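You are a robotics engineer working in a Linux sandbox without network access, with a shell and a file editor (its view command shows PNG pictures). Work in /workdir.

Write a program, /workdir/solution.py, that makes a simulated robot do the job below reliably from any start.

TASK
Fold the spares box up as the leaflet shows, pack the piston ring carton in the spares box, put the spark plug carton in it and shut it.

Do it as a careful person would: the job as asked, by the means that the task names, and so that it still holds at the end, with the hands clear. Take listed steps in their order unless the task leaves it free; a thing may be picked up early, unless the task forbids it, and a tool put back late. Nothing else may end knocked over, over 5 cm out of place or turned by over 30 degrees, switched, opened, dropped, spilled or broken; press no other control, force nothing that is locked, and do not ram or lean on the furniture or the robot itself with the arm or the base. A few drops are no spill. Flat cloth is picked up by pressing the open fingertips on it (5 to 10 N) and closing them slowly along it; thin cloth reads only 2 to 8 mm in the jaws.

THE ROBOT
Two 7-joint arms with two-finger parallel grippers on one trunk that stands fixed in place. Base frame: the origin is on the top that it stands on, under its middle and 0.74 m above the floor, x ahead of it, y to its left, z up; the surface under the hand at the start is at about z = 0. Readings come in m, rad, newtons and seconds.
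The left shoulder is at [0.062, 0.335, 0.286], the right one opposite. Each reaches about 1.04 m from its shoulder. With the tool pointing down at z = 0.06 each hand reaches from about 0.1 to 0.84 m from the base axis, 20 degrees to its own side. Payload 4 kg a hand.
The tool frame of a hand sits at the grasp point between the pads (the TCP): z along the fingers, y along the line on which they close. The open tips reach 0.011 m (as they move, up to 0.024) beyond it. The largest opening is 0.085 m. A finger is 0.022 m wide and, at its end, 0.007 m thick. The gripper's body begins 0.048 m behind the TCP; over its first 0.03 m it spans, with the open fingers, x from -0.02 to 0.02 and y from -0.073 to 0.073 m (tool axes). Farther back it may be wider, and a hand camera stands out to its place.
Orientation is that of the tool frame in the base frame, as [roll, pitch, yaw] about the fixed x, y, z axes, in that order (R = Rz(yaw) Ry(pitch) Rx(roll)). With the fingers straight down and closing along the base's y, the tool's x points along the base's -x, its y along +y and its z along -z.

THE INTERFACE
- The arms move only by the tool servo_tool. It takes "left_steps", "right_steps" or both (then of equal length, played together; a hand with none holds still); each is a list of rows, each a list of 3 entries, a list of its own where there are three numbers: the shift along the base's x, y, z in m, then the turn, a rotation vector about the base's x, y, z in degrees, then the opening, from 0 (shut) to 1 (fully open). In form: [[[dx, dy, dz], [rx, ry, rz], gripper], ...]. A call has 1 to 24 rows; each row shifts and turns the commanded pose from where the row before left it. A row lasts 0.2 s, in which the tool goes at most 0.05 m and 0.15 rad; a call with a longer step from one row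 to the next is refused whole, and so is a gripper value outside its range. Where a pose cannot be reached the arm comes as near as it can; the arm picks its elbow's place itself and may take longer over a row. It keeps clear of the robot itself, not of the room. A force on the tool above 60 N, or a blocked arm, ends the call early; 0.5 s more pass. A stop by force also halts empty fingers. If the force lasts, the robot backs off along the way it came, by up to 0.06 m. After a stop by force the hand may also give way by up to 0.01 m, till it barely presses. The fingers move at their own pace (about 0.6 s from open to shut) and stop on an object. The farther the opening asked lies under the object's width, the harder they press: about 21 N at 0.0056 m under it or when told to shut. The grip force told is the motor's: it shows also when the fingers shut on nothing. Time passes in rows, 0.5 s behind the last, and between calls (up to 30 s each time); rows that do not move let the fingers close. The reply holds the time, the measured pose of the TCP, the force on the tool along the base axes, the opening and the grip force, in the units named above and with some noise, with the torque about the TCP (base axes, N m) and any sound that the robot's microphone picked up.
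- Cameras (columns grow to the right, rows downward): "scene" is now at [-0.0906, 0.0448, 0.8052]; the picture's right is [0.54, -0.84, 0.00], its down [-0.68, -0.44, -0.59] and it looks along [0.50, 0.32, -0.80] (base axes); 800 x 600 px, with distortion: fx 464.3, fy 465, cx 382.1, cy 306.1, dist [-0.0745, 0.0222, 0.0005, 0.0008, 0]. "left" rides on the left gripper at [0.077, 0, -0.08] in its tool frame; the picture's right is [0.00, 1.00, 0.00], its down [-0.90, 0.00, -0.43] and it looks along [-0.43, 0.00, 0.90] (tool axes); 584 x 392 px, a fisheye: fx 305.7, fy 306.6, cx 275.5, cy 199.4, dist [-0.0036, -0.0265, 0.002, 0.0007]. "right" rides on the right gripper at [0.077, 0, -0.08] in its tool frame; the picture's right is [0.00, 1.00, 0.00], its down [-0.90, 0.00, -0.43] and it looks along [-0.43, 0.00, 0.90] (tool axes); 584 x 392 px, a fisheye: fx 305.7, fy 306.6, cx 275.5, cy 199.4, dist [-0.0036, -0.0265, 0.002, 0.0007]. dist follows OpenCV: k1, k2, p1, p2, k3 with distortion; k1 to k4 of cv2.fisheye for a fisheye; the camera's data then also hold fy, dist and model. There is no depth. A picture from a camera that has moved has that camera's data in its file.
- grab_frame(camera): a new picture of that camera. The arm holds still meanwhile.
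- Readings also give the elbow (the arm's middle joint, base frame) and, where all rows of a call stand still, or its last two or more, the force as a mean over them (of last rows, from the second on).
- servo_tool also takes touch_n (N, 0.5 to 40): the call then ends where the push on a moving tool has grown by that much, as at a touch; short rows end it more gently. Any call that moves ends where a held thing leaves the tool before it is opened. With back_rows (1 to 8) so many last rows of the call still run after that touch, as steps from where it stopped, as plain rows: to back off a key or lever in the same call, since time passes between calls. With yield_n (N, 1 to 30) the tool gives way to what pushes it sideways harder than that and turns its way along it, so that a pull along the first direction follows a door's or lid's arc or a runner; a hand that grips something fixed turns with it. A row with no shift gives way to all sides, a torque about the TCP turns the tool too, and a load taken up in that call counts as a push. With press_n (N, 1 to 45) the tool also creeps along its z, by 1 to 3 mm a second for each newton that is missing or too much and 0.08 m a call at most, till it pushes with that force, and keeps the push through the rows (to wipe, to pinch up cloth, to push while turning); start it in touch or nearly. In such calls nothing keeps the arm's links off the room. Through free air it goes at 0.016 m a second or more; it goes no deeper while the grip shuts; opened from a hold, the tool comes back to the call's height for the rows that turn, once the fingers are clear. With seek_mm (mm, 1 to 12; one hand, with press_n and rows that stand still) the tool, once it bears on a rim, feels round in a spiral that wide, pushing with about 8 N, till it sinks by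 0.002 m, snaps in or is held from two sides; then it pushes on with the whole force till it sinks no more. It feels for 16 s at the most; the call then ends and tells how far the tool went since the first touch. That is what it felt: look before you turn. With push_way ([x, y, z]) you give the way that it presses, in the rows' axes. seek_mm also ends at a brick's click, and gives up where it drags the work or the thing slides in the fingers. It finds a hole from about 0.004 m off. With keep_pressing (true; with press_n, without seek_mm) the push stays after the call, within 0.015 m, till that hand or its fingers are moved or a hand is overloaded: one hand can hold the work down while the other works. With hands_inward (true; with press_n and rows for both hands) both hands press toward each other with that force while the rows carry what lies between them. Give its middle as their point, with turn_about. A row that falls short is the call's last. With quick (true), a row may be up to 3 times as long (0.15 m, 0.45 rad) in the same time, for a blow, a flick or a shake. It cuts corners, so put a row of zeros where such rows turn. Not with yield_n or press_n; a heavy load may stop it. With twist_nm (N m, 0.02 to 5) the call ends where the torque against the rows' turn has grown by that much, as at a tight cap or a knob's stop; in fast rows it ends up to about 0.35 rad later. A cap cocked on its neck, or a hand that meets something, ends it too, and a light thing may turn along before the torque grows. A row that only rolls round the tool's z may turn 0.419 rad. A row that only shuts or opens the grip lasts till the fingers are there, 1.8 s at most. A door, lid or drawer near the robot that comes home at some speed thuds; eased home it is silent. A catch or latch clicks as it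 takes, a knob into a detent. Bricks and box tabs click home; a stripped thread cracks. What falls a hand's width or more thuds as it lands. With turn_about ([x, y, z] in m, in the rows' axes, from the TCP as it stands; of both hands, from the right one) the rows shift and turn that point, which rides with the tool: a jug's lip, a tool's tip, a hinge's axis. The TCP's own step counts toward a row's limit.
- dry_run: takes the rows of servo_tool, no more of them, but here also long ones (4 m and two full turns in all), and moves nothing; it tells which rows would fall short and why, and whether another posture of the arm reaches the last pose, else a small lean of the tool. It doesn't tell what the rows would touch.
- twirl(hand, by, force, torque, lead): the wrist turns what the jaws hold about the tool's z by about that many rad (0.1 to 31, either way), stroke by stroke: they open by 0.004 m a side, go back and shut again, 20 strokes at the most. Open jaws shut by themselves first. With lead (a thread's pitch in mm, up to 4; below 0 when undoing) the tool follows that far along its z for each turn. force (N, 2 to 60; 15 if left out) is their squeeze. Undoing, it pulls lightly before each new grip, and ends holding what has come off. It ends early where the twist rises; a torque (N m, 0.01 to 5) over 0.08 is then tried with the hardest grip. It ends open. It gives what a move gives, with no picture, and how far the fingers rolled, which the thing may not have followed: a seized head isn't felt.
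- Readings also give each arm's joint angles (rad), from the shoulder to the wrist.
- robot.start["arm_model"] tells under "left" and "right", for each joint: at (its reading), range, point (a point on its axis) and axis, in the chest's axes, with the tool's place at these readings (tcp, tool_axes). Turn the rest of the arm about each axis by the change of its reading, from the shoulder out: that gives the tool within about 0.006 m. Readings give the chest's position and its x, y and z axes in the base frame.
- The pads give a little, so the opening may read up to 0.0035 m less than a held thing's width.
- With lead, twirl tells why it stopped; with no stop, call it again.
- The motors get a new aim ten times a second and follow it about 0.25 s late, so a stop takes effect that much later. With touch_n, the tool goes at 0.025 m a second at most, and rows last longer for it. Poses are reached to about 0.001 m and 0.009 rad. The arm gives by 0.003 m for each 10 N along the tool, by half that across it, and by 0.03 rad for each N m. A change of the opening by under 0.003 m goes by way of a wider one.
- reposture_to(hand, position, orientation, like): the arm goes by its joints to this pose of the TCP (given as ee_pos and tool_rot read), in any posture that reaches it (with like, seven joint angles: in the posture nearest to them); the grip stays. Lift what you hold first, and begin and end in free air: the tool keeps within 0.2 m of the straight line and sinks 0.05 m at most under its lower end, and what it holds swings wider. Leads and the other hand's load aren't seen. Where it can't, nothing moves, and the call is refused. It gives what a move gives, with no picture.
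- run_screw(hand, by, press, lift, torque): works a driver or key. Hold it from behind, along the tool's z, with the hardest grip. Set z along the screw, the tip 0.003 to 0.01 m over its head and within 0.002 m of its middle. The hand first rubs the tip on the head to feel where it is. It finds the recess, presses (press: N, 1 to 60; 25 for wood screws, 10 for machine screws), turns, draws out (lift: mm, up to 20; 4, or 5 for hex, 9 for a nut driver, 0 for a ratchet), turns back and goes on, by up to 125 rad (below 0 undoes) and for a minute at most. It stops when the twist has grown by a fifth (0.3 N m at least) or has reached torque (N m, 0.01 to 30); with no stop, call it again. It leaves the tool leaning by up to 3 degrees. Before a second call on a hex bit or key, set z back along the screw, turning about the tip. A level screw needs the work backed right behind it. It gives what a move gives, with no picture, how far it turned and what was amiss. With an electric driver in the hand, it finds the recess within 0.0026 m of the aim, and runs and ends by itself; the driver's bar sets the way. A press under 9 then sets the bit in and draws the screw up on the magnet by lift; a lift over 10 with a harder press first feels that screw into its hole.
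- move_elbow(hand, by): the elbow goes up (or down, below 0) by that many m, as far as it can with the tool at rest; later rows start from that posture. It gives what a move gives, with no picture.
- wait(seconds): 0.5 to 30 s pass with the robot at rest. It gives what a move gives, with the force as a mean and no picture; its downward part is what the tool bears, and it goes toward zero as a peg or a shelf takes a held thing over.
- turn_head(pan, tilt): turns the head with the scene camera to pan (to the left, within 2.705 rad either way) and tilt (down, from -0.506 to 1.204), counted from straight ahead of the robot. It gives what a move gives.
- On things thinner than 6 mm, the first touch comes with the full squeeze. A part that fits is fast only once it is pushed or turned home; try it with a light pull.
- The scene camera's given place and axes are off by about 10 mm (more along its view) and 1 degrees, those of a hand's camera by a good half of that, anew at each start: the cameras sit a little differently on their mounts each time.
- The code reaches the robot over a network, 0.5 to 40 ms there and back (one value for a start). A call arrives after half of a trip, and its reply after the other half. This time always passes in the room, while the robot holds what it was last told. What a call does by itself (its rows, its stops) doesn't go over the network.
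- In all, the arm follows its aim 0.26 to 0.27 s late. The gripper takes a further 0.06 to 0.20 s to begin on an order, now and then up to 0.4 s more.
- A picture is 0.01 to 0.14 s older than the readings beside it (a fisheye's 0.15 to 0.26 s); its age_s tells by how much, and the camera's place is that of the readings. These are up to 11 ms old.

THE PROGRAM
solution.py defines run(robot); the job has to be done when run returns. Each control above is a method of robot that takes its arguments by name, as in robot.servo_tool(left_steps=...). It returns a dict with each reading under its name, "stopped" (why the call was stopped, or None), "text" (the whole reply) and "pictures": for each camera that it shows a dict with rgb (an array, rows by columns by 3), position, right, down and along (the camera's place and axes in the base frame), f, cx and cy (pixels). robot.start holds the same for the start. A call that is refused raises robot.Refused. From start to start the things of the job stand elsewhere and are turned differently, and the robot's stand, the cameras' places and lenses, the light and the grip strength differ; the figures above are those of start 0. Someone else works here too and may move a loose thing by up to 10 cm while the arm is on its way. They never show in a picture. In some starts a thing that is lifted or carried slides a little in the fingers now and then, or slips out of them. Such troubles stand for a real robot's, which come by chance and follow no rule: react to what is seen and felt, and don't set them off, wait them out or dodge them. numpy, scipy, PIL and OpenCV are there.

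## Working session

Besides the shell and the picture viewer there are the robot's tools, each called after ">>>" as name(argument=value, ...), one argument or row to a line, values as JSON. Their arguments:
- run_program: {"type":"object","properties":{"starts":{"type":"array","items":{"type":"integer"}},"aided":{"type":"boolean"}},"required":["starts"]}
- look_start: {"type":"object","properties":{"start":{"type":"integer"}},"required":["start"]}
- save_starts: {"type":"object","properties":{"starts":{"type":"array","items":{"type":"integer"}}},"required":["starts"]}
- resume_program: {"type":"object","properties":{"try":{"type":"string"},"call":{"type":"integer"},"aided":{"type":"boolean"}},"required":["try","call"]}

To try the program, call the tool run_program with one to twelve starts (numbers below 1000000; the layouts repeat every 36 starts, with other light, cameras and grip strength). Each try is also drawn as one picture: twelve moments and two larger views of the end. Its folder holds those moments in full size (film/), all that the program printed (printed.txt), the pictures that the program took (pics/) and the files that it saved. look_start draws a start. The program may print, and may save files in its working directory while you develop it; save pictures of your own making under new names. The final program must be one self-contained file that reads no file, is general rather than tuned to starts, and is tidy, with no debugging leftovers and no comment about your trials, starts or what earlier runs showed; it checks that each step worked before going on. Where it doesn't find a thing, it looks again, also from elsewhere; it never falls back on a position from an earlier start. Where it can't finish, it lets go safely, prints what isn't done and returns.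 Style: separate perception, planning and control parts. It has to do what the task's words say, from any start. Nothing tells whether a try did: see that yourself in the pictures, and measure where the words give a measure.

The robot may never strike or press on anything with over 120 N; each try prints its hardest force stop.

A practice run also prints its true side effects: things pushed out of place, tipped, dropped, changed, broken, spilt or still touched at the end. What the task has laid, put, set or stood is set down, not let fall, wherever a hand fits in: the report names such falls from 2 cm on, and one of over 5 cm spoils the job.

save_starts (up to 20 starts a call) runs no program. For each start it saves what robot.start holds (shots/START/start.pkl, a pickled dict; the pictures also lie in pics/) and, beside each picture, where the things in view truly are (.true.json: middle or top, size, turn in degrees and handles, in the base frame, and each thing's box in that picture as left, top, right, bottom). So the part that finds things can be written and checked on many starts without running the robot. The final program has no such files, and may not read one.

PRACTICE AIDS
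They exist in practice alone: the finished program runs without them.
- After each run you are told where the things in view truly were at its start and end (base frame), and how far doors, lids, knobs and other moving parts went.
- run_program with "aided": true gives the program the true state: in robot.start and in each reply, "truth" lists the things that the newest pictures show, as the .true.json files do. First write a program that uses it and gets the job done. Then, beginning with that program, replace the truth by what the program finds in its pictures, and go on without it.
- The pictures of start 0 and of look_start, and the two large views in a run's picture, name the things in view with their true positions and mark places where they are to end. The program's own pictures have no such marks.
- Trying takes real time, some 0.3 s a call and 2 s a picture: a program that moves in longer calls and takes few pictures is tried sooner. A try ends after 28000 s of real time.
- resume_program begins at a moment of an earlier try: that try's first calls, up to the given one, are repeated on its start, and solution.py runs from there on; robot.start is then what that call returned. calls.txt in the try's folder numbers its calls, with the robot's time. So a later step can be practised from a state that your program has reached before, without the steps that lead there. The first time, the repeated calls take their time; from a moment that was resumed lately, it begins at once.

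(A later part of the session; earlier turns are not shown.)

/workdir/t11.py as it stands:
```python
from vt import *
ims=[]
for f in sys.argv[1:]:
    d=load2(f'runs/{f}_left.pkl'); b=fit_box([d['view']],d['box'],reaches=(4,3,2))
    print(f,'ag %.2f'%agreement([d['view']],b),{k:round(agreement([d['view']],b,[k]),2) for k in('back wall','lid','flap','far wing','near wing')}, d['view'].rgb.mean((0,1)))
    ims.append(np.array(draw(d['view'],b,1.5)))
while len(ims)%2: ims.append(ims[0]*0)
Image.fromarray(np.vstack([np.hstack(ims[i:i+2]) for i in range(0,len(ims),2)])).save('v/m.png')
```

```bash
cd /workdir; for d in runs/057_*; do echo "## $d"; grep -E "SETBACK|SABOT|NONE|FAILED|Unfin|SEE.*(bw=|search)|confirm.*ag0.[0-5]" $d/log.txt | sed 's/^ *//' | cut -c1-110; done; tail -32 runs/057_start28/log.txt | grep -vE "^ +(File|\^|raise|step|self)" | cut -c1-140
```

```text
## runs/057_start25
FIT confirm err(2.3,-1.8,-0.3d) ag0.55/69
FIT confirm err(0.3,-1.6,0.1d) ag0.58/93
FIT confirm err(1.6,-0.7,-0.0d) ag0.58/55
SEE 1  err(0.9,-0.6,-0.2d) ag0.74 bw=45/44(0.64) lid=7/8(0.67)
SEE 1  err(0.2,-0.5,0.4d) ag0.86 bw=90/88(0.96) lid=92/94(0.50)
## runs/057_start26
SABOTAGE belief moved 0.04 0.02 10
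FIT confirm err(37.3,17.7,10.6d) ag0.09/80
SETBACK the box is not where it was seen
SEE 1 search err(0.6,-0.6,-0.0d) ag0.97 fs=2/0(0.95) fbe=-1/0(0.80) ffe=0/0(0.91)
FIT confirm err(1.0,-1.6,0.4d) ag0.59/83
FIT confirm err(1.4,-0.0,0.3d) ag0.56/59
SEE 1  err(0.2,0.4,0.6d) ag0.80 bw=44/44(0.81) lid=9/9(0.80)
FIT confirm err(-0.1,-0.8,0.6d) ag0.57/51
SETBACK SABOTAGE shut_lid 6
SEE 1 searchsearch err(-1.0,2.7,0.1d) ag0.76 bw=3/49(0.67) lid=88/31(0.69)
SEE 1  err(-0.2,-0.1,-0.2d) ag0.85 bw=90/87(0.96) lid=92/91(0.00)
## runs/057_start27
SETBACK SABOTAGE start_crease 2
FIT confirm err(-1.1,-0.6,0.3d) ag0.57/65
FIT confirm err(-1.0,-1.6,-0.8d) ag0.58/51
SEE 1  err(-0.4,1.2,0.5d) ag0.74 bw=45/45(0.74) lid=9/9(0.73)
SETBACK SABOTAGE shut_lid 8
SEE 1 searchsearch err(0.8,0.6,-0.2d) ag0.76 bw=46/49(0.75) lid=42/38(0.75)
SEE 1  err(-0.5,0.5,-0.0d) ag0.80 bw=89/88(0.88) lid=94/92(0.88)
## runs/057_start28
FIT confirm err(-3.9,-1.1,1.2d) ag0.49/66
SETBACK SABOTAGE fold_ear 4
SEE 1 searchsearch NONE
SEE 2 searchsearch NONE
SEE 2 searchsearch NONE
SEE 2 searchsearch NONE
FAILED the near ears Traceback (most recent call last):
raise Unfinished("the box cannot be made out")
core.Unfinished: the box cannot be made out
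## runs/057_start29
SABOTAGE belief moved 0.01 -0.012 3
FIT confirm err(0.4,-14.4,4.0d) ag0.30/78
SETBACK the box is not where it was seen
SEE 1 search err(0.3,-1.2,0.5d) ag0.93 fbe=-10/-10(0.86) ffe=-10/-10(0.79)
FIT confirm err(0.9,-0.9,0.1d) ag0.58/59
FIT confirm err(1.3,-0.8,0.3d) ag0.55/62
SETBACK SABOTAGE swing_back_wall 7
SEE 1  err(1.0,-1.3,-0.3d) ag0.84 bw=-1/-0(0.82) lid=1/0(0.79)
SEE 1  err(0.0,-0.9,0.1d) ag0.76 bw=45/44(0.67) lid=6/8(0.68)
FIT confirm err(-0.4,-2.0,0.0d) ag0.55/58
SETBACK SABOTAGE shut_lid 9
SEE 1 searchsearch err(11.6,-3.2,-0.7d) ag0.79 bw=67/86(0.82) lid=100/79(0.82)
FIT confirm err(9.7,-3.2,-0.4d) ag0.47/71
SETBACK something is in the left hand's way
SEE 1 search err(14.1,-1.4,-0.2d) ag0.63
FIT confirm err(9.8,-3.1,-0.3d) ag0.48/76
SETBACK something is in the left hand's way
SEE 1 search err(8.9,-1.3,-0.3d) ag0.76
FIT confirm err(5.3,-2.1,-0.2d) ag0.52/91
SETBACK something is in the left hand's way
FIT confirm err(7.1,-3.3,-0.3d) ag0.50/82
SETBACK something is in the left hand's way
FIT confirm err(6.5,-3.4,-0.3d) ag0.50/84
SETBACK something is in the left hand's way
FIT confirm err(5.9,-3.5,-0.3d) ag0.50/84
SETBACK something is in the left hand's way
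SETBACK something is in the left hand's way
FIT confirm err(4.0,-2.1,-0.3d) ag0.56/83
SETBACK something is in the left hand's way
FAILED shutting the lid Traceback (most recent call last):
raise Unfinished("the working place could not be put in order")
core.Unfinished: the working place could not be put in order
## runs/057_start33
FIT confirm err(-3.7,-1.0,0.5d) ag0.57/74
SETBACK SABOTAGE raise_front 3
SEE 1 searchsearch err(-1.3,0.3,0.1d) ag0.89 fw=48/47(0.71) wt=21/31(0.80) iw=9/1(0.80)
FIT confirm err(-0.0,1.2,0.4d) ag0.59/61
SABOTAGE belief moved 0.02 0.0 0
FIT confirm err(14.5,-5.0,-0.4d) ag0.20/29
SETBACK the box is not where it was seen
SETBACK SABOTAGE raise_lid 12
SEE 1 searchsearchsearch NONE
SEE 2 searchsearchsearch NONE
SEE 2 searchsearchsearch err(-1.7,0.6,0.3d) ag0.82 bw=45/46(0.81) lid=11/9(0.81)
SETBACK the spark plug carton is not where it was seen
SETBACK the spark plug carton is not where it was seen
SETBACK the spark plug carton is not where it was seen
SETBACK the spark plug carton is not where it was seen
SETBACK the spark plug carton is not where it was seen
SETBACK the spark plug carton is not where it was seen
SETBACK the spark plug carton is not where it was seen
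SETBACK the spark plug carton is not where it was seen
FAILED the back wall Traceback (most recent call last):
raise Unfinished("the working place could not be put in order")
core.Unfinished: the working place could not be put in order
76 170s fold_near_ears/fold_ear r(-106,-59,13) ns=90 nbe=52 
77 172s fold_near_ears/fold_ear r(-106,-79,16) w39 box(2,-0,-1d) nbe=56 
  SETBACK SABOTAGE fold_ear 4
78 174s withdraw/shift r(-91,-82,120) w39 box(2,-0,-1d) ns=86 nbe=27 
79 176s withdraw/shift l(-2.2,80,112) 
80 180s fly/fly r(345,-129,150) 
81 182s fly/fly l(-1.0,-20,186) 
82 0s inspect v082_left.pkl
  SEE 1 searchsearch NONE
83 188s fly/fly l(-40,0.8,216) 
84 0s inspect v084_left.pkl
  SEE 2 searchsearch NONE
85 199s fly/fly l(39,30,216) 
86 200s inspect/straighten 0.10 0.36 0.02 1.63 -0.01 1.15 -1.39 like 0.10 0.36 0.00 1.63 0.00 1.14 -1.40 off 0.3 
87 0s inspect v087_left.pkl
  SEE 2 searchsearch NONE
88 212s fly/fly l(0.5,1.6,216) 
89 214s inspect/straighten 0.07 0.26 -0.01 1.78 0.01 1.10 0.71 like 0.09 0.26 0.00 1.79 0.00 1.10 0.70 off 0.5 
90 0s inspect v090_left.pkl
  SEE 2 searchsearch NONE
FAILED the near ears Traceback (most recent call last):
    ~~~~^^
    ~~~~~~~~~~~~~~~~~~^^^^^^^^
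core.Unfinished: the box cannot be made out

== the near ears 287s fs=85 ffe=-8 fbe=-8 ns=86 nfe=-11 nbe=27
```

```bash
cd /workdir && sed -i "s/for k in('back wall','lid','flap','far wing','near wing')}, d\['view'\].rgb.mean((0,1)))/for k in('back wall','lid','near back ear','near front ear')})/; s/round(agreement(\[d\['view'\]\],b,\[k\]),2)/'%.2f'%agreement([d['view']],b,[k])/" t11.py; awk '/SABOTAGE raise_lid/{f=1} f{print}' runs/057_start33/log.txt | head -42 | cut -c1-130; grep -A12 "SABOTAGE shut_lid" runs/057_start29/log.txt | grep -E "inspect v"; grep -A12 "SABOTAGE shut_lid" runs/057_start26/log.txt | grep -E "inspect v"
```

```text
  SETBACK SABOTAGE raise_lid 12
299 670s withdraw/shift l(-54,-0.0,120) F(-2,-2,0) box(2,0,0d) lid=19 
300 672s withdraw/shift r(81,-26,106) box(86,-6,-2d) bw=59 lid=10 
301 676s fly/fly r(242,-125,149) box(87,-6,-2d) 
302 680s fly/fly l(-140,-20,187) box(88,-6,-2d) bw=46 
303 682s inspect/straighten 0.12 0.19 0.06 1.99 -0.02 0.96 -0.85 like 0.09 0.19 0.00 1.99 0.00 0.96 -0.89 off 0.5 box(88,-6,-2d) 
304 0s inspect v304_left.pkl box(88,-6,-2d)
  SEE 1 searchsearchsearch NONE
305 688s fly/fly l(-169,11,215) box(88,-6,-2d) 
306 0s inspect v306_left.pkl box(88,-6,-2d)
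  SEE 2 searchsearchsearch NONE
307 698s fly/fly l(-100,29,216) box(88,-6,-2d) 
308 0s inspect v308_left.pkl box(88,-6,-2d)
  SEE 2 searchsearchsearch err(-1.7,0.6,0.3d) ag0.82 bw=45/46(0.81) lid=11/9(0.81)
309 708s right_well_away/fly r(333,-404,319) box(2,-1,-0d) 
310 710s right_well_away/straighten -0.05 0.34 0.04 1.32 -0.01 1.48 0.09 like -0.06 0.34 0.00 1.33 0.00 1.48 0.06 off 0.5 box(2,-1
311 715s fly/fly l(-22,11,217) box(2,-1,-0d) 
312 717s look_over_table/straighten 0.29 0.56 0.01 1.31 -0.00 1.27 0.50 like 0.30 0.56 0.00 1.31 0.00 1.27 0.49 off 0.7 box(2,-1,-
313 0s park/look_over_table v313_left.pkl
314 719s fly/fly l(113,6.8,214) box(2,-0,-0d) 
315 0s park/look_over_table v315_left.pkl box(2,-0,-0d)
316 724s fly/fly l(83,16,93) w85 box(2,-1,-0d) 
317 0s pick/hover_over v317_left.pkl box(2,-1,-0d)
  CARTON spark  0.12 off 39 7d z34 tilt0
318 726s fly/fly l(82,53,127) w85 box(2,-1,-0d) 
319 0s pick/hover_over v319_left.pkl box(2,-1,-0d)
  CARTON spark  0.12 off 9 -3d z31 tilt0
320 728s fly/fly l(79,7.4,123) w85 box(2,-1,-0d) 
321 0s pick/hover_over v321_left.pkl box(2,-1,-0d)
  CARTON spark  0.13 off 32 -3d z34 tilt0
322 730s fly/fly l(82,45,126) w85 box(2,-1,-0d) 
323 0s pick/hover_over v323_left.pkl box(2,-1,-0d)
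  CARTON spark  0.11 off 1 1d 
  SETBACK the spark plug carton is not where it was seen
324 732s withdraw/shift r(334,-404,319) box(2,-1,-0d) 
325 732s withdraw/shift l(82,45,127) w85 box(2,-1,-0d) 
326 735s fly/fly l(0.3,-20,222) box(2,-1,-0d) 
327 736s inspect/straighten 0.36 0.57 0.00 1.27 -0.00 1.30 -1.13 like 0.37 0.57 0.00 1.28 0.00 1.30 -1.14 off 0.3 box(2,-1,-0d) 
328 0s make_ready/inspect v328_left.pkl box(2,-1,-0d)
  SEE 1  err(-2.5,1.0,0.5d) ag0.72
329 741s fly/fly l(-21,11,216) box(2,-1,-0d) 
330 743s look_over_table/straighten 0.29 0.56 0.01 1.31 -0.01 1.27 0.50 like 0.30 0.56 0.00 1.31 0.00 1.27 0.49 off 0.7 box(2,-1,-
337 0s shut/inspect v337_left.pkl box(3,2,0d)
330 0s shut/inspect v330_left.pkl box(3,1,-1d)
```

```bash
cd /workdir && ls && wc -l src/*.py core.py && cat build.sh
```

```text
__pycache__
build.sh
cam.py
core.py
dev.py
dr.sh
drop_test.py
ed.py
exp_front.py
harness.py
kin.py
lay.py
lg.sh
log.sh
mont.py
mounts.pkl
pics
roll_test.py
runs
sab.py
shots
show.sh
sm.sh
solution.py
src
src_045
st.py
start0
t1.py
t10.py
t11.py
t12.py
t13.py
t2.py
t3.py
t4.py
t5.py
t6.py
t7.py
t8.py
t9.py
truth.py
v
vt.py
   112 src/a_head.py
    99 src/b_model.py
   354 src/c_perc.py
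   223 src/d_control.py
   175 src/e_plan.py
   425 src/f_skills.py
   131 src/f_watch.py
   107 src/g_job.py
  1626 core.py
  3252 total
#!/bin/bash
cd /workdir; cat src/a_head.py src/b_model.py src/c_perc.py src/d_control.py src/e_plan.py src/f_watch.py src/f_skills.py src/g_job.py > core.py; python3 -c "import core"
```

```bash
cd /workdir && cat src/a_head.py src/b_model.py
```

```text
"""Fold the spares box up from its flat blank, pack the two cartons in it and shut it.

Lengths are in metres, angles in degrees.  The box has a frame of its own: u points from the lid
to the front wall, v to the left of u, z up.  The "far" parts lie at +v, the "near" ones at -v.
"""
import re
from collections import namedtuple
from contextlib import suppress
from functools import partial
from itertools import product, takewhile

import cv2
import numpy as np
from scipy.spatial.transform import Rotation

# ============================================================================= geometry

UP = np.array([0.0, 0.0, 1.0])
LEFT, RIGHT = "left", "right"


class Setback(Exception):
    """A step did not go as planned; it may be tried again after a new look."""


class Unfinished(Exception):
    """The job cannot be brought to its end."""


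def vec(*values):
    return np.array(values, float)


def norm(v):
    return float(np.linalg.norm(v))


def unit(vectors):
    return vectors / (np.linalg.norm(vectors, axis=-1, keepdims=True) + 1e-12)


def dot(a, b):
    return (a * b).sum(axis=-1)


def turned(axis, angle):
    return cv2.Rodrigues(np.radians(angle) * np.asarray(axis, float))[0]


def rot_x(angle):
    return turned((1, 0, 0), angle)


def rot_y(angle):
    return turned((0, 1, 0), angle)


def rot_z(angle):
    return turned(UP, angle)


def heading(azimuth):
    return vec(np.cos(np.radians(azimuth)), np.sin(np.radians(azimuth)), 0)


def azimuth_of(v):
    return float(np.degrees(np.arctan2(v[1], v[0])))


def wrap(angle, period=360):
    return (angle + period / 2) % period - period / 2


def slope(way, angle):
    """The level direction `way`, raised by `angle`."""
    return way * np.cos(np.radians(angle)) + UP * np.sin(np.radians(angle))


class Frame:
    """A place and heading on the table."""

    def __init__(self, xy, yaw):
        self.origin = vec(xy[0], xy[1], 0)
        self.yaw = float(yaw)
        self.R = rot_z(yaw)

    def world(self, points):
        return self.origin + np.asarray(points, float) @ self.R.T

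    def local(self, points):
        return (np.asarray(points, float) - self.origin) @ self.R

    def moved(self, du=0.0, dv=0.0, turn=0.0):
        return Frame(self.world((du, dv, 0)), self.yaw + turn)

    def near(self, other, distance, angle):
        return norm(self.origin - other.origin) < distance and abs(wrap(self.yaw - other.yaw)) < angle


def footprint(place, length, width):
    return place.world([(a * length / 2, b * width / 2, 0) for a, b in ((1, 1), (-1, 1), (-1, -1), (1, -1))])


def gap_between(a, b):
    """The room between two convex outlines on the table; below zero where they overlap."""
    a, b = np.asarray(a)[:, :2], np.asarray(b)[:, :2]
    edges = np.vstack([np.roll(a, 1, axis=0) - a, np.roll(b, 1, axis=0) - b])
    normals = unit(edges[:, ::-1] * (1, -1))
    on_a, on_b = a @ normals.T, b @ normals.T
    return float(np.maximum(on_a.min(0) - on_b.max(0), on_b.min(0) - on_a.max(0)).max())


# ============================================================================= the things of the job

CARD = 0.003                                    # thickness; the creases lie half-way up
FRONT, BACK, SIDE = 0.0715, -0.0716, 0.0865     # where the walls' creases lie
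WALL, WALL_TOP, INNER_WALL, LID, FLAP, WING = 0.051, 0.0069, 0.0493, 0.1332, 0.0433, 0.0435
LID_SIDE = 0.082
RIM = 0.054                                     # height of the folded walls

Panel = namedtuple("Panel", "parent crease outward outline")
Carton = namedtuple("Carton", "name size tint berth")


def draw_blank():
    """The die-cut blank: each panel with its parent, a point of its crease and its outline."""
    def panel(parent, crease, outward, outline):
        corners = np.array(outline, float) / 1000
        if cv2.contourArea(corners.astype(np.float32), oriented=True) < 0:
            corners = corners[::-1]
        return Panel(parent, vec(*crease, CARD / 2), heading(outward), corners)

    def both_sides(half):
        return half + [(u, -v) for u, v in reversed(half)]

    panels = {
        "base": panel(None, (0, 0), 0, both_sides([(-71.6, 86.5), (71.5, 86.5)])),
        "front wall": panel("base", (FRONT, 0), 0, both_sides([(71.5, 88), (122.5, 88)])),
        "wall top": panel("front wall", (0.1225, 0), 0, both_sides([(122.5, 82), (129.4, 82)])),
        "inner wall": panel("wall top", (0.1294, 0), 0, both_sides(
            [(129.4, 82), (178.7, 82), (178.7, 63), (181.5, 63), (181.5, 30), (178.7, 30)])),
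        "back wall": panel("base", (BACK, 0), 180, both_sides([(-71.6, 86.8), (-122.5, 86.8)])),
        "lid": panel("back wall", (-0.1225, 0), 180, both_sides([(-122.5, 82), (-255.7, 82)])),
        "flap": panel("lid", (-0.2557, 0), 180, both_sides([(-255.7, 77.5), (-299, 66)])),
    }
    for side, s in (("far", 1), ("near", -1)):
        panels[f"{side} side"] = panel(
            "base", (0, s * SIDE), s * 90,
            [(-68.3, s * 86.5), (68.3, s * 86.5), (68.3, s * 137.5), (-68.3, s * 137.5)])
        for end, f in (("front", 1), ("back", -1)):
            ear = [(68.3, 89.8), (127.6 + f, 89.8), (127.6 + f, 124.4), (109.4, 135.5), (68.3, 135.5)]
            panels[f"{side} {end} ear"] = panel(
                f"{side} side", (f * 0.0683, 0), 90 - 90 * f, [(f * u, s * v) for u, v in ear])
        wing = [(-125, 82), (-132, 94.5), (-146, 108.6), (-174, 125.5), (-231, 125.5), (-248.5, 82)]
        panels[f"{side} wing"] = panel("lid", (0, s * LID_SIDE), s * 90, [(u, s * v) for u, v in wing])
    return panels


PANELS = draw_blank()
CARTONS = (Carton("piston ring carton", (0.070, 0.050, 0.018), (-1, 0, 1), (-0.004, 0.024)),
           Carton("spark plug carton", (0.088, 0.024, 0.022), (0, 1, -1), (-0.004, -0.037)))


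def leading_panels(names):
    """Those of the panels that do not hang on another one of them."""
    return [name for name in names if PANELS[name].parent not in names]


class Box:
    """Where the box lies and how far each of its panels is folded."""

    def __init__(self, frame, angles=None):
        self.frame = frame
        self.angles = dict.fromkeys(PANELS, 0.0) if angles is None else dict(angles)

    def changed(self, frame=None, angles=()):
        return Box(frame or self.frame, {**self.angles, **dict(angles)})

    def placements(self):
        """For each panel the turn and shift that take it from the drawing into the base frame."""
        placed = {}
        for name, panel in PANELS.items():
            if panel.parent is None:
                placed[name] = self.frame.R, self.frame.origin
                continue
            R, t = placed[panel.parent]
            fold = turned(np.cross(panel.outward, UP), self.angles[name])
            placed[name] = R @ fold, t + R @ (panel.crease - fold @ panel.crease)
        return placed

    def polygons(self):
        return [np.insert(PANELS[name].outline, 2, CARD, axis=1) @ R.T + t
                for name, (R, t) in self.placements().items()]

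    def walls(self):
        """The panels that stand up from the table."""
        return [polygon for polygon in self.polygons() if polygon[:, 2].max() > 0.012]

    def rim_points(self):
        """Points all along the outlines of the panels."""
        return np.vstack([corners + share * (np.roll(corners, 1, axis=0) - corners)
                          for corners in self.polygons() for share in (0, 0.25, 0.5, 0.75)])

    def height(self):
        return float(self.rim_points()[:, 2].max())


def carton_outline(carton, place, margin=0.0):
    return footprint(place, carton.size[0] + 2 * margin, carton.size[1] + 2 * margin)
```

```bash
cd /workdir && cat src/c_perc.py
```

```text
# ============================================================================= perception

Edges = namedtuple("Edges", "panel spot outward cut")

MOUNT_DOUBT = vec(0.012, 0.012, 0.012, 0.006, 0.006, 0.010)     # of a camera's given turn and place
ALL_TURNS = range(-180, 180, 3)
BLANK_SEEN, CARTON_SEEN = 0.035, 0.07           # scores that chance likenesses stay under
SURE, PLAUSIBLE = 0.55, 0.35                    # shares of a panel's edges that a picture bears out
LEANING_DOUBT = 1.1                             # how much better a leaning carton has to fit than a flat one


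def sample_edges():
    """Evenly spaced spots on the panels' outlines, and whether the card is cut or creased there."""
    rows = []
    for index, panel in enumerate(PANELS.values()):
        for a, b in zip(panel.outline, np.roll(panel.outline, -1, axis=0)):
            count = int(norm(b - a) / 0.01 + 0.3)
            outward = vec(b[1] - a[1], a[0] - b[0], 0) / norm(b - a)
            for k in range(count):
                spot = vec(*a + (b - a) * (k + 0.5) / count, CARD / 2)
                beyond = tuple((spot + 0.0005 * outward)[:2])
                joined = any(cv2.pointPolygonTest(other.outline.astype(np.float32), beyond, False) > 0
                             for other in PANELS.values())
                rows.append((index, spot, outward, not joined))
    return Edges(*map(np.array, zip(*rows)))


def half_planes(outline):
    hull = cv2.convexHull(outline.astype(np.float32))[:, 0].astype(float)
    normals = unit(np.roll(hull, -1, axis=0) - hull)[:, ::-1] * (1, -1)
    return normals, (normals * hull).sum(axis=1)


EDGES = sample_edges()
PANEL_BOUNDS = [half_planes(panel.outline) for panel in PANELS.values()]


def hand_spheres(pose, carries_camera):
    """Spheres (centre and radius) that cover a hand, as far as it can get in a camera's way."""
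    half = pose.opening / 2
    spheres = [(0, side * y, z, radius) for side in (1, -1) for y, z, radius in (
        (half + 0.003, 0.014, 0.015), (half + 0.006, -0.004, 0.018), (0.8 * half + 0.016, -0.025, 0.022),
        (0.5 * half + 0.036, -0.045, 0.022), (0.055, -0.065, 0.024), (0.015, -0.06, 0.034))]
    if not carries_camera:
        spheres += [(0.07, 0, -0.09, 0.04)] + [(0, 0, -z, 0.055) for z in np.arange(0.1, 0.34, 0.04)]
    spheres = np.array(spheres)
    return np.column_stack([pose.p + spheres[:, :3] @ pose.R.T, spheres[:, 3]])


def card_tint(rgb):
    return rgb[..., 1] - 0.85 * rgb[..., 2]


class View:
    """A picture, with the means to find the points of the room in it."""

    def __init__(self, picture, mount, spheres):
        self.picture = picture
        self.rgb = cv2.GaussianBlur(picture["rgb"].astype(np.float32), (0, 0), 0.7)
        self.axes = np.array([picture[name] for name in ("right", "down", "along")], float)
        self.mount = mount
        self.spheres = spheres

    @property
    def eye(self):
        return self.picture["position"] - self.mount[3:] @ self.axes

    @property
    def middle(self):
        """The point of the table at which the camera looks."""
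        return self.eye - self.axes[2] * self.eye[2] / self.axes[2, 2]

    def pixels(self, points):
        lens, k = self.picture, self.picture["dist"]
        seen = (points - self.eye) @ self.axes.T
        x, y, z = np.moveaxis(seen + np.cross(self.mount[:3], seen), -1, 0)
        if lens["model"] == "fisheye":
            radius = np.hypot(x, y) + 1e-9
            t = np.minimum(np.arctan2(radius, z), 1.4)
            scale = t * np.polyval([*k[::-1], 1], t * t) / radius
            x, y = x * scale, y * scale
        else:
            a, b = np.clip([x, y] / np.maximum(z, 1e-3), -1.5, 1.5)
            r2 = a * a + b * b
            scale = 1 + r2 * (k[0] + r2 * (k[1] + r2 * k[4])) + 2 * (k[2] * b + k[3] * a)
            x, y = a * scale + k[3] * r2, b * scale + k[2] * r2
        return np.stack([lens["f"] * x + lens["cx"], lens["fy"] * y + lens["cy"]], axis=-1)

    def shows(self, points):
        """Whether these points lie within the picture and behind no hand."""
        pixels, rays = self.pixels(points), points - self.eye
        length = np.linalg.norm(rays, axis=-1)
        shown = ((pixels > 3) & (pixels < vec(*self.rgb.shape[1::-1]) - 4)).all(axis=-1)
        shown &= rays @ self.axes[2] > 0.55 * length
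        for *centre, radius in self.spheres:
            along = np.clip(rays @ (centre - self.eye) / length, 0, length)
            shown &= norm(centre - self.eye) ** 2 - along ** 2 > radius ** 2
        return shown

    def plan(self, middle, reach, cell, height):
        """The picture redrawn from straight above, and where that drawing is to be trusted."""
        steps = np.arange(-round(reach / cell), round(reach / cell) + 1) * cell
        x, y = np.meshgrid(middle[0] + steps, middle[1] + steps)
        points = np.dstack([x, y, np.full_like(x, height)])
        blur = cell * self.picture["f"] / self.eye[2] / 3
        rgb = cv2.remap(cv2.GaussianBlur(self.rgb, (0, 0), blur), self.pixels(points).astype(np.float32),
                        None, cv2.INTER_LINEAR)
        return rgb, self.shows(points)


# ----------------------------------------------------------------------------- coarse search

def stand_out(image, known, cells):
    """How much each known cell differs from its surroundings."""
    weight = known.astype(np.float32)
    around = cv2.GaussianBlur(image * weight, (0, 0), cells) / (cv2.GaussianBlur(weight, (0, 0), cells) + 1e-6)
    return (image - around) * weight


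def best_match(view, contrast, middle, cell, height, shapes, rim):
    """Slide each of `shapes` (a place with its polygons) over a plan; give the best place and its score."""
    best = -np.inf, None
    for place, polygons in shapes:
        shadows = [(view.eye + (p - view.eye) * ((view.eye[2] - height) / np.maximum(view.eye[2] - p[:, 2:], 0.1))
                    - place.origin)[:, :2] / cell for p in polygons]
        half = min(int(np.abs(np.vstack(shadows)).max() + 2.5 * rim / cell), len(contrast) // 2)
        mask = np.zeros((2 * half + 1,) * 2, np.float32)
        for shadow in shadows:
            cv2.fillPoly(mask, [np.round((shadow + half) * 16).astype(np.int32)], 1, shift=4)
        stencil = cv2.GaussianBlur(mask, (0, 0), 0.8) - cv2.GaussianBlur(mask, (0, 0), rim / cell)
        scores = cv2.filter2D(contrast, -1, stencil / np.abs(stencil).sum(), borderType=cv2.BORDER_CONSTANT)
        _, score, _, spot = cv2.minMaxLoc(scores)
        if score > best[0]:
            best = score, Frame(middle[:2] + (vec(*spot) - len(contrast) // 2) * cell, place.yaw)
    return best


def search_box(view, box, reach, turns):
    """The place, within `reach` of where `box` is thought to be, at which its outline fits best."""
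    cell, middle = 0.004, box.frame.origin
    rgb, known = view.plan(middle, reach + 0.3, cell, CARD)
    contrast = np.clip(stand_out(np.log(np.maximum(card_tint(rgb), 0) + 15), known, 3), -0.2, 0.2)
    turned_boxes = [box.changed(box.frame.moved(turn=turn)) for turn in turns]
    score, place = best_match(view, contrast, middle, cell, CARD,
                              [(b.frame, b.polygons()) for b in turned_boxes], 0.012)
    return box.changed(place), score


def carton_corners(carton, place, tilt):
    """The corners of a carton that rests on the table with one end raised by `tilt`."""
    corners = np.array([*product((-0.5, 0.5), repeat=3)]) * carton.size @ rot_y(tilt)
    return place.world(corners - UP * corners[:, 2].min())


def match_carton(view, carton, place, tilt, reach, cell, turns):
    """The place, within `reach` of `place`, at which the carton's colour best fills its silhouette."""
    def silhouette(place):
        corners = carton_corners(carton, place, tilt)
        return place, [corners[cv2.convexHull(view.pixels(corners).astype(np.float32), returnPoints=False)[:, 0]]]

    height = carton_corners(carton, place, tilt)[:, 2].mean() + 0.2 * carton.size[2]
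    rgb, known = view.plan(place.origin, reach, cell, height)
    colour = np.clip(rgb @ np.float32(carton.tint) / (rgb.mean(axis=2) + 60), 0, 0.6)
    return best_match(view, stand_out(colour, known, 0.02 / cell) / 0.6, place.origin, cell, height,
                      [silhouette(place.moved(turn=turn)) for turn in turns], 0.008)


def search_carton(view, carton, walls):
    """Where the carton is, and a score.  If it leans on one of `walls`, the place is raised with its middle."""
    def refine(tilt):
        _, place = match_carton(view, carton, rough, tilt, 0.09, 0.002, range(0, 360 if tilt else 180, 6))
        score, place = match_carton(view, carton, place, tilt, 0.08, 0.0012, range(-6, 7, 2))
        place.origin[2] = carton_corners(carton, place, tilt)[:, 2].mean() - carton.size[2] / 2
        return place, score / (LEANING_DOUBT if tilt else 1)

    _, rough = match_carton(view, carton, Frame(view.middle, 90), 0, 0.4, 0.003, np.arange(-90, 90, 7.5))
    by_a_wall = any(gap_between(carton_outline(carton, rough), wall) < 0.012 for wall in walls)
    return max(map(refine, (0, 35, 55, 75) if by_a_wall else (0,)), key=lambda found: found[1])


def clutter_in(views, middle):
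    """A function that tells how much fine detail the table shows within an outline near `middle`."""
    cell, reach, maps = 0.002, 0.25, []
    for view in views:
        rgb, known = view.plan(middle, reach, cell, 0)
        shades = np.log(rgb + 30)
        detail = np.abs(cv2.GaussianBlur(shades, (0, 0), 1) - cv2.GaussianBlur(shades, (0, 0), 4)).max(axis=2)
        maps.append(np.where(known, detail, 1))
    detail = np.min(maps, axis=0)

    def clutter(outline):
        mask = np.zeros(detail.shape, np.uint8)
        cv2.fillConvexPoly(mask, np.round(((outline - middle)[:, :2] + reach) / cell).astype(np.int32), 1)
        return float(np.percentile(detail[mask > 0], 99.5))

    return clutter


# ----------------------------------------------------------------------------- fitting the box

class Outline:
    """The edges of a box that a view ought to show.

    Most show as a fall from the card's colour to the table's, or to the dark of a cut face.  On
    raised panels the cuts across the flutes show as a rippled band instead, and a face that lies
    in the shade shows as a rise in brightness.
    """

    def __init__(self, view, box):
        self.view = view
        R, t = self._placements(box)
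        turns, shifts = R[EDGES.panel], t[EDGES.panel]
        faces, outward = turns[:, :, 2], np.einsum("nij,nj->ni", turns, EDGES.outward)
        rays = np.einsum("nij,nj->ni", turns, EDGES.spot) + shifts - view.eye
        pixel = np.linalg.norm(rays, axis=1) / view.picture["f"]
        cut_width = EDGES.cut * -dot(unit(rays), outward) * CARD / pixel
        rippled = (cut_width > 1.8) & (np.abs(EDGES.outward[:, 1]) > 0.8) & (np.abs(faces[:, 2]) < 0.7)
        to_face = -np.sign(dot(faces, rays)) * ~rippled
        spots = EDGES.spot + CARD / 2 * np.where(EDGES.cut[:, None], to_face[:, None] * UP, EDGES.outward)
        points = np.einsum("nij,nj->ni", turns, spots) + shifts

        rays, along = points - view.eye, np.cross(faces, outward)
        across = unit(np.cross(rays, along))
        across *= (np.sign(dot(across, outward)) * pixel)[:, None]
        inside, owner = self._first_hits(R, t, rays - 2.5 * across)
        outside, _ = self._first_hits(R, t, rays + 3 * across)
        slack = 0.003 / np.linalg.norm(rays, axis=1)
        falls = np.isfinite(inside) & (np.isinf(outside) | (cut_width > 1.3) & (outside > 1 + slack))
        keep = (np.where(rippled, outside > 1 - slack, falls) & ((owner == EDGES.panel) | (inside > 1 - slack))
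                & view.shows(points + 3 * across) & view.shows(points - 3 * across))

        self.panel, self.spots, self.rippled, points = EDGES.panel[keep], spots[keep], rippled[keep], points[keep]
        self.raised = points[:, 2] > 0.012
        self.pixels = view.pixels(points)
        self.stride = view.pixels(points + 0.0012 * along[keep]) - self.pixels
        self.normals = unit(self.stride[:, ::-1] * (1, -1))
        self.normals *= np.sign(dot(self.normals, view.pixels(points + across[keep]) - self.pixels))[:, None]

    @staticmethod
    def _placements(box):
        return map(np.array, zip(*box.placements().values()))

    def _first_hits(self, R, t, rays):
        """At what multiple of its length each ray first meets the card, and on which panel."""
        depths = np.full((len(PANELS), len(rays)), np.inf)
        for index, (normals, limits) in enumerate(PANEL_BOUNDS):
            eye, ways = (self.view.eye - t[index]) @ R[index], rays @ R[index]
            depth = (np.clip(eye[2], 0, CARD) - eye[2]) / (ways[:, 2] + 1e-12)
            hit = (depth > 0) & ((eye[:2] + depth[:, None] * ways[:, :2]) @ normals.T < limits + 0.0004).all(axis=1)
            depths[index, hit] = depth[hit]
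        return depths.min(axis=0), depths.argmin(axis=0)

    def find(self, reach):
        """How many pixels off each spot its edge lies, and how clear it is (0 to 1)."""
        if not len(self.pixels):
            return np.zeros(0), np.zeros(0)
        offsets = np.arange(-reach - 2, reach + 2.1, 0.5)
        middle = self.pixels[:, None] + offsets[:, None] * self.normals[:, None]
        lines = np.array([cv2.remap(self.view.rgb, (middle + k * self.stride[:, None]).astype(np.float32),
                                    None, cv2.INTER_LINEAR) for k in range(-4, 5)])
        tint, brightness, green = card_tint(lines).mean(axis=0), lines[..., 1].mean(axis=0), lines[:, :, 2:-2, 1]
        rise = 0.2 * self.raised[:, None] * (brightness[:, 4:] - brightness[:, :-4])
        ripple = np.abs(green[:-4] - 2 * green[2:-2] + green[4:]).mean(axis=0)
        signal = np.where(self.rippled[:, None], ripple, np.maximum(tint[:, :-4] - tint[:, 4:], rise))
        full = np.where(self.rippled[:, None], 0.25 * green.mean(axis=0) + 2, 0.2 * tint[:, :-4] + 2)
        before, top, after = signal[:, :-2], signal[:, 1:-1], signal[:, 2:]
        clear = np.clip(top / np.maximum(full[:, 1:-1], 2), 0, 1) * ((top >= before) & (top > after))
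        offsets = offsets[3:-3] + np.clip(0.25 * (before - after) / np.minimum(before - 2 * top + after, -1e-6), -1, 1)
        best = np.arange(len(top)), (clear * np.abs(top) ** 0.5 * np.exp(-0.5 * (offsets / reach) ** 2)).argmax(axis=1)
        return offsets[best], clear[best]

    def drift(self, box):
        """How far the spots move across their edges when the box, or the view's mount, is changed."""
        R, t = self._placements(box)
        points = np.einsum("nij,nj->ni", R[self.panel], self.spots) + t[self.panel]
        return dot(self.view.pixels(points) - self.pixels, self.normals)

    def backing(self, reach=1.5):
        """For each spot, from 0 to 1, how well the picture bears it out."""
        offsets, clear = self.find(reach)
        return clear * (np.abs(offsets) <= reach)


def fit_box(views, box, loose=(), calibrate=False, reaches=(10, 6, 3, 2)):
    """Adjust the box's place and folds, and on request the camera's mount, to the edges in view."""
    names = [name for name in PANELS if name in loose or abs(box.angles[name]) > 3]
    doubt = np.r_[0.01, 0.01, 3, [12 if name in loose else 3 for name in names], MOUNT_DOUBT[:6 * calibrate]]
    start, given, change = box, views[0].mount, np.zeros(len(doubt))

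    def apply(change):
        amounts = change * doubt
        for view in views if calibrate else ():
            view.mount = given + amounts[-6:]
        return start.changed(start.frame.moved(*amounts[:3]),
                             {name: start.angles[name] + by for name, by in zip(names, amounts[3:])})

    def drift(outlines, change):
        changed = apply(change)
        return np.concatenate([outline.drift(changed) for outline in outlines])

    for reach in reaches:
        outlines = [Outline(view, box) for view in views]
        offsets, clear = map(np.concatenate, zip(*(outline.find(reach) for outline in outlines)))
        slopes = np.column_stack([drift(outlines, change + 0.01 * way) / 0.01 for way in np.eye(len(doubt))])
        step = np.zeros(len(doubt))
        for spread in np.geomspace(reach, max(0.6, reach / 6), 8):
            weighted = slopes.T * clear / (1 + ((offsets - slopes @ step) / spread) ** 2) ** 2
            step = np.linalg.solve(weighted @ slopes + np.eye(len(doubt)), weighted @ offsets - change)
        change += step
        box = apply(change)
    return box


def agreement(views, box, panels=PANELS):
    """The share of these panels' edges, and of those that hang on them, that the views bear out."""
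    wanted = set(panels)
    for name, panel in PANELS.items():
        if panel.parent in wanted:
            wanted.add(name)
    indices = [index for index, name in enumerate(PANELS) if name in wanted]
    outlines = [Outline(view, box) for view in views]
    backing = np.concatenate([outline.backing()[np.isin(outline.panel, indices)] for outline in outlines])
    return backing.sum() / (len(backing) + 1)


def support(views, box, reach=1.5):
    """A score that grows with each edge that the views bear out, and falls with each that they do not."""
    return sum((Outline(view, box).backing(reach) - 0.45).sum() for view in views)


def search_folds(views, box, panels):
    """Try the panels at all angles, two at a time; give the few boxes that the views bear out best."""
    for names in dict.fromkeys((tuple(panels[:2]), tuple(panels[-2:]))):
        trials = [box.changed(angles=zip(names, angles)) for angles in product(range(0, 106, 5), repeat=len(names))]
        trials.sort(key=lambda trial: -support(views, trial, 3))
        box = trials[0]
    return trials[:4]


def recognise(views, guesses, panels):
    """The box as the views show it, with `panels` at whatever angles they stand; None if in doubt."""
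    def certainty(box):
        return min([agreement(views, box) - 0.1, *(agreement(views, box, [name]) for name in leading_panels(panels))])

    def best_of(known, starts):
        return max(known + [fit_box(views, start, panels) for start in starts], key=partial(support, views))

    best = best_of([], guesses)
    if certainty(best) < SURE:
        best = best_of([best], [search_box(views[-1], guess, 0.12, range(-60, 61, 3))[0] for guess in guesses])
    if panels and certainty(best) < SURE:
        best = best_of([best], search_folds(views, guesses[-1].changed(best.frame), panels))
    return best if certainty(best) > PLAUSIBLE else None
```

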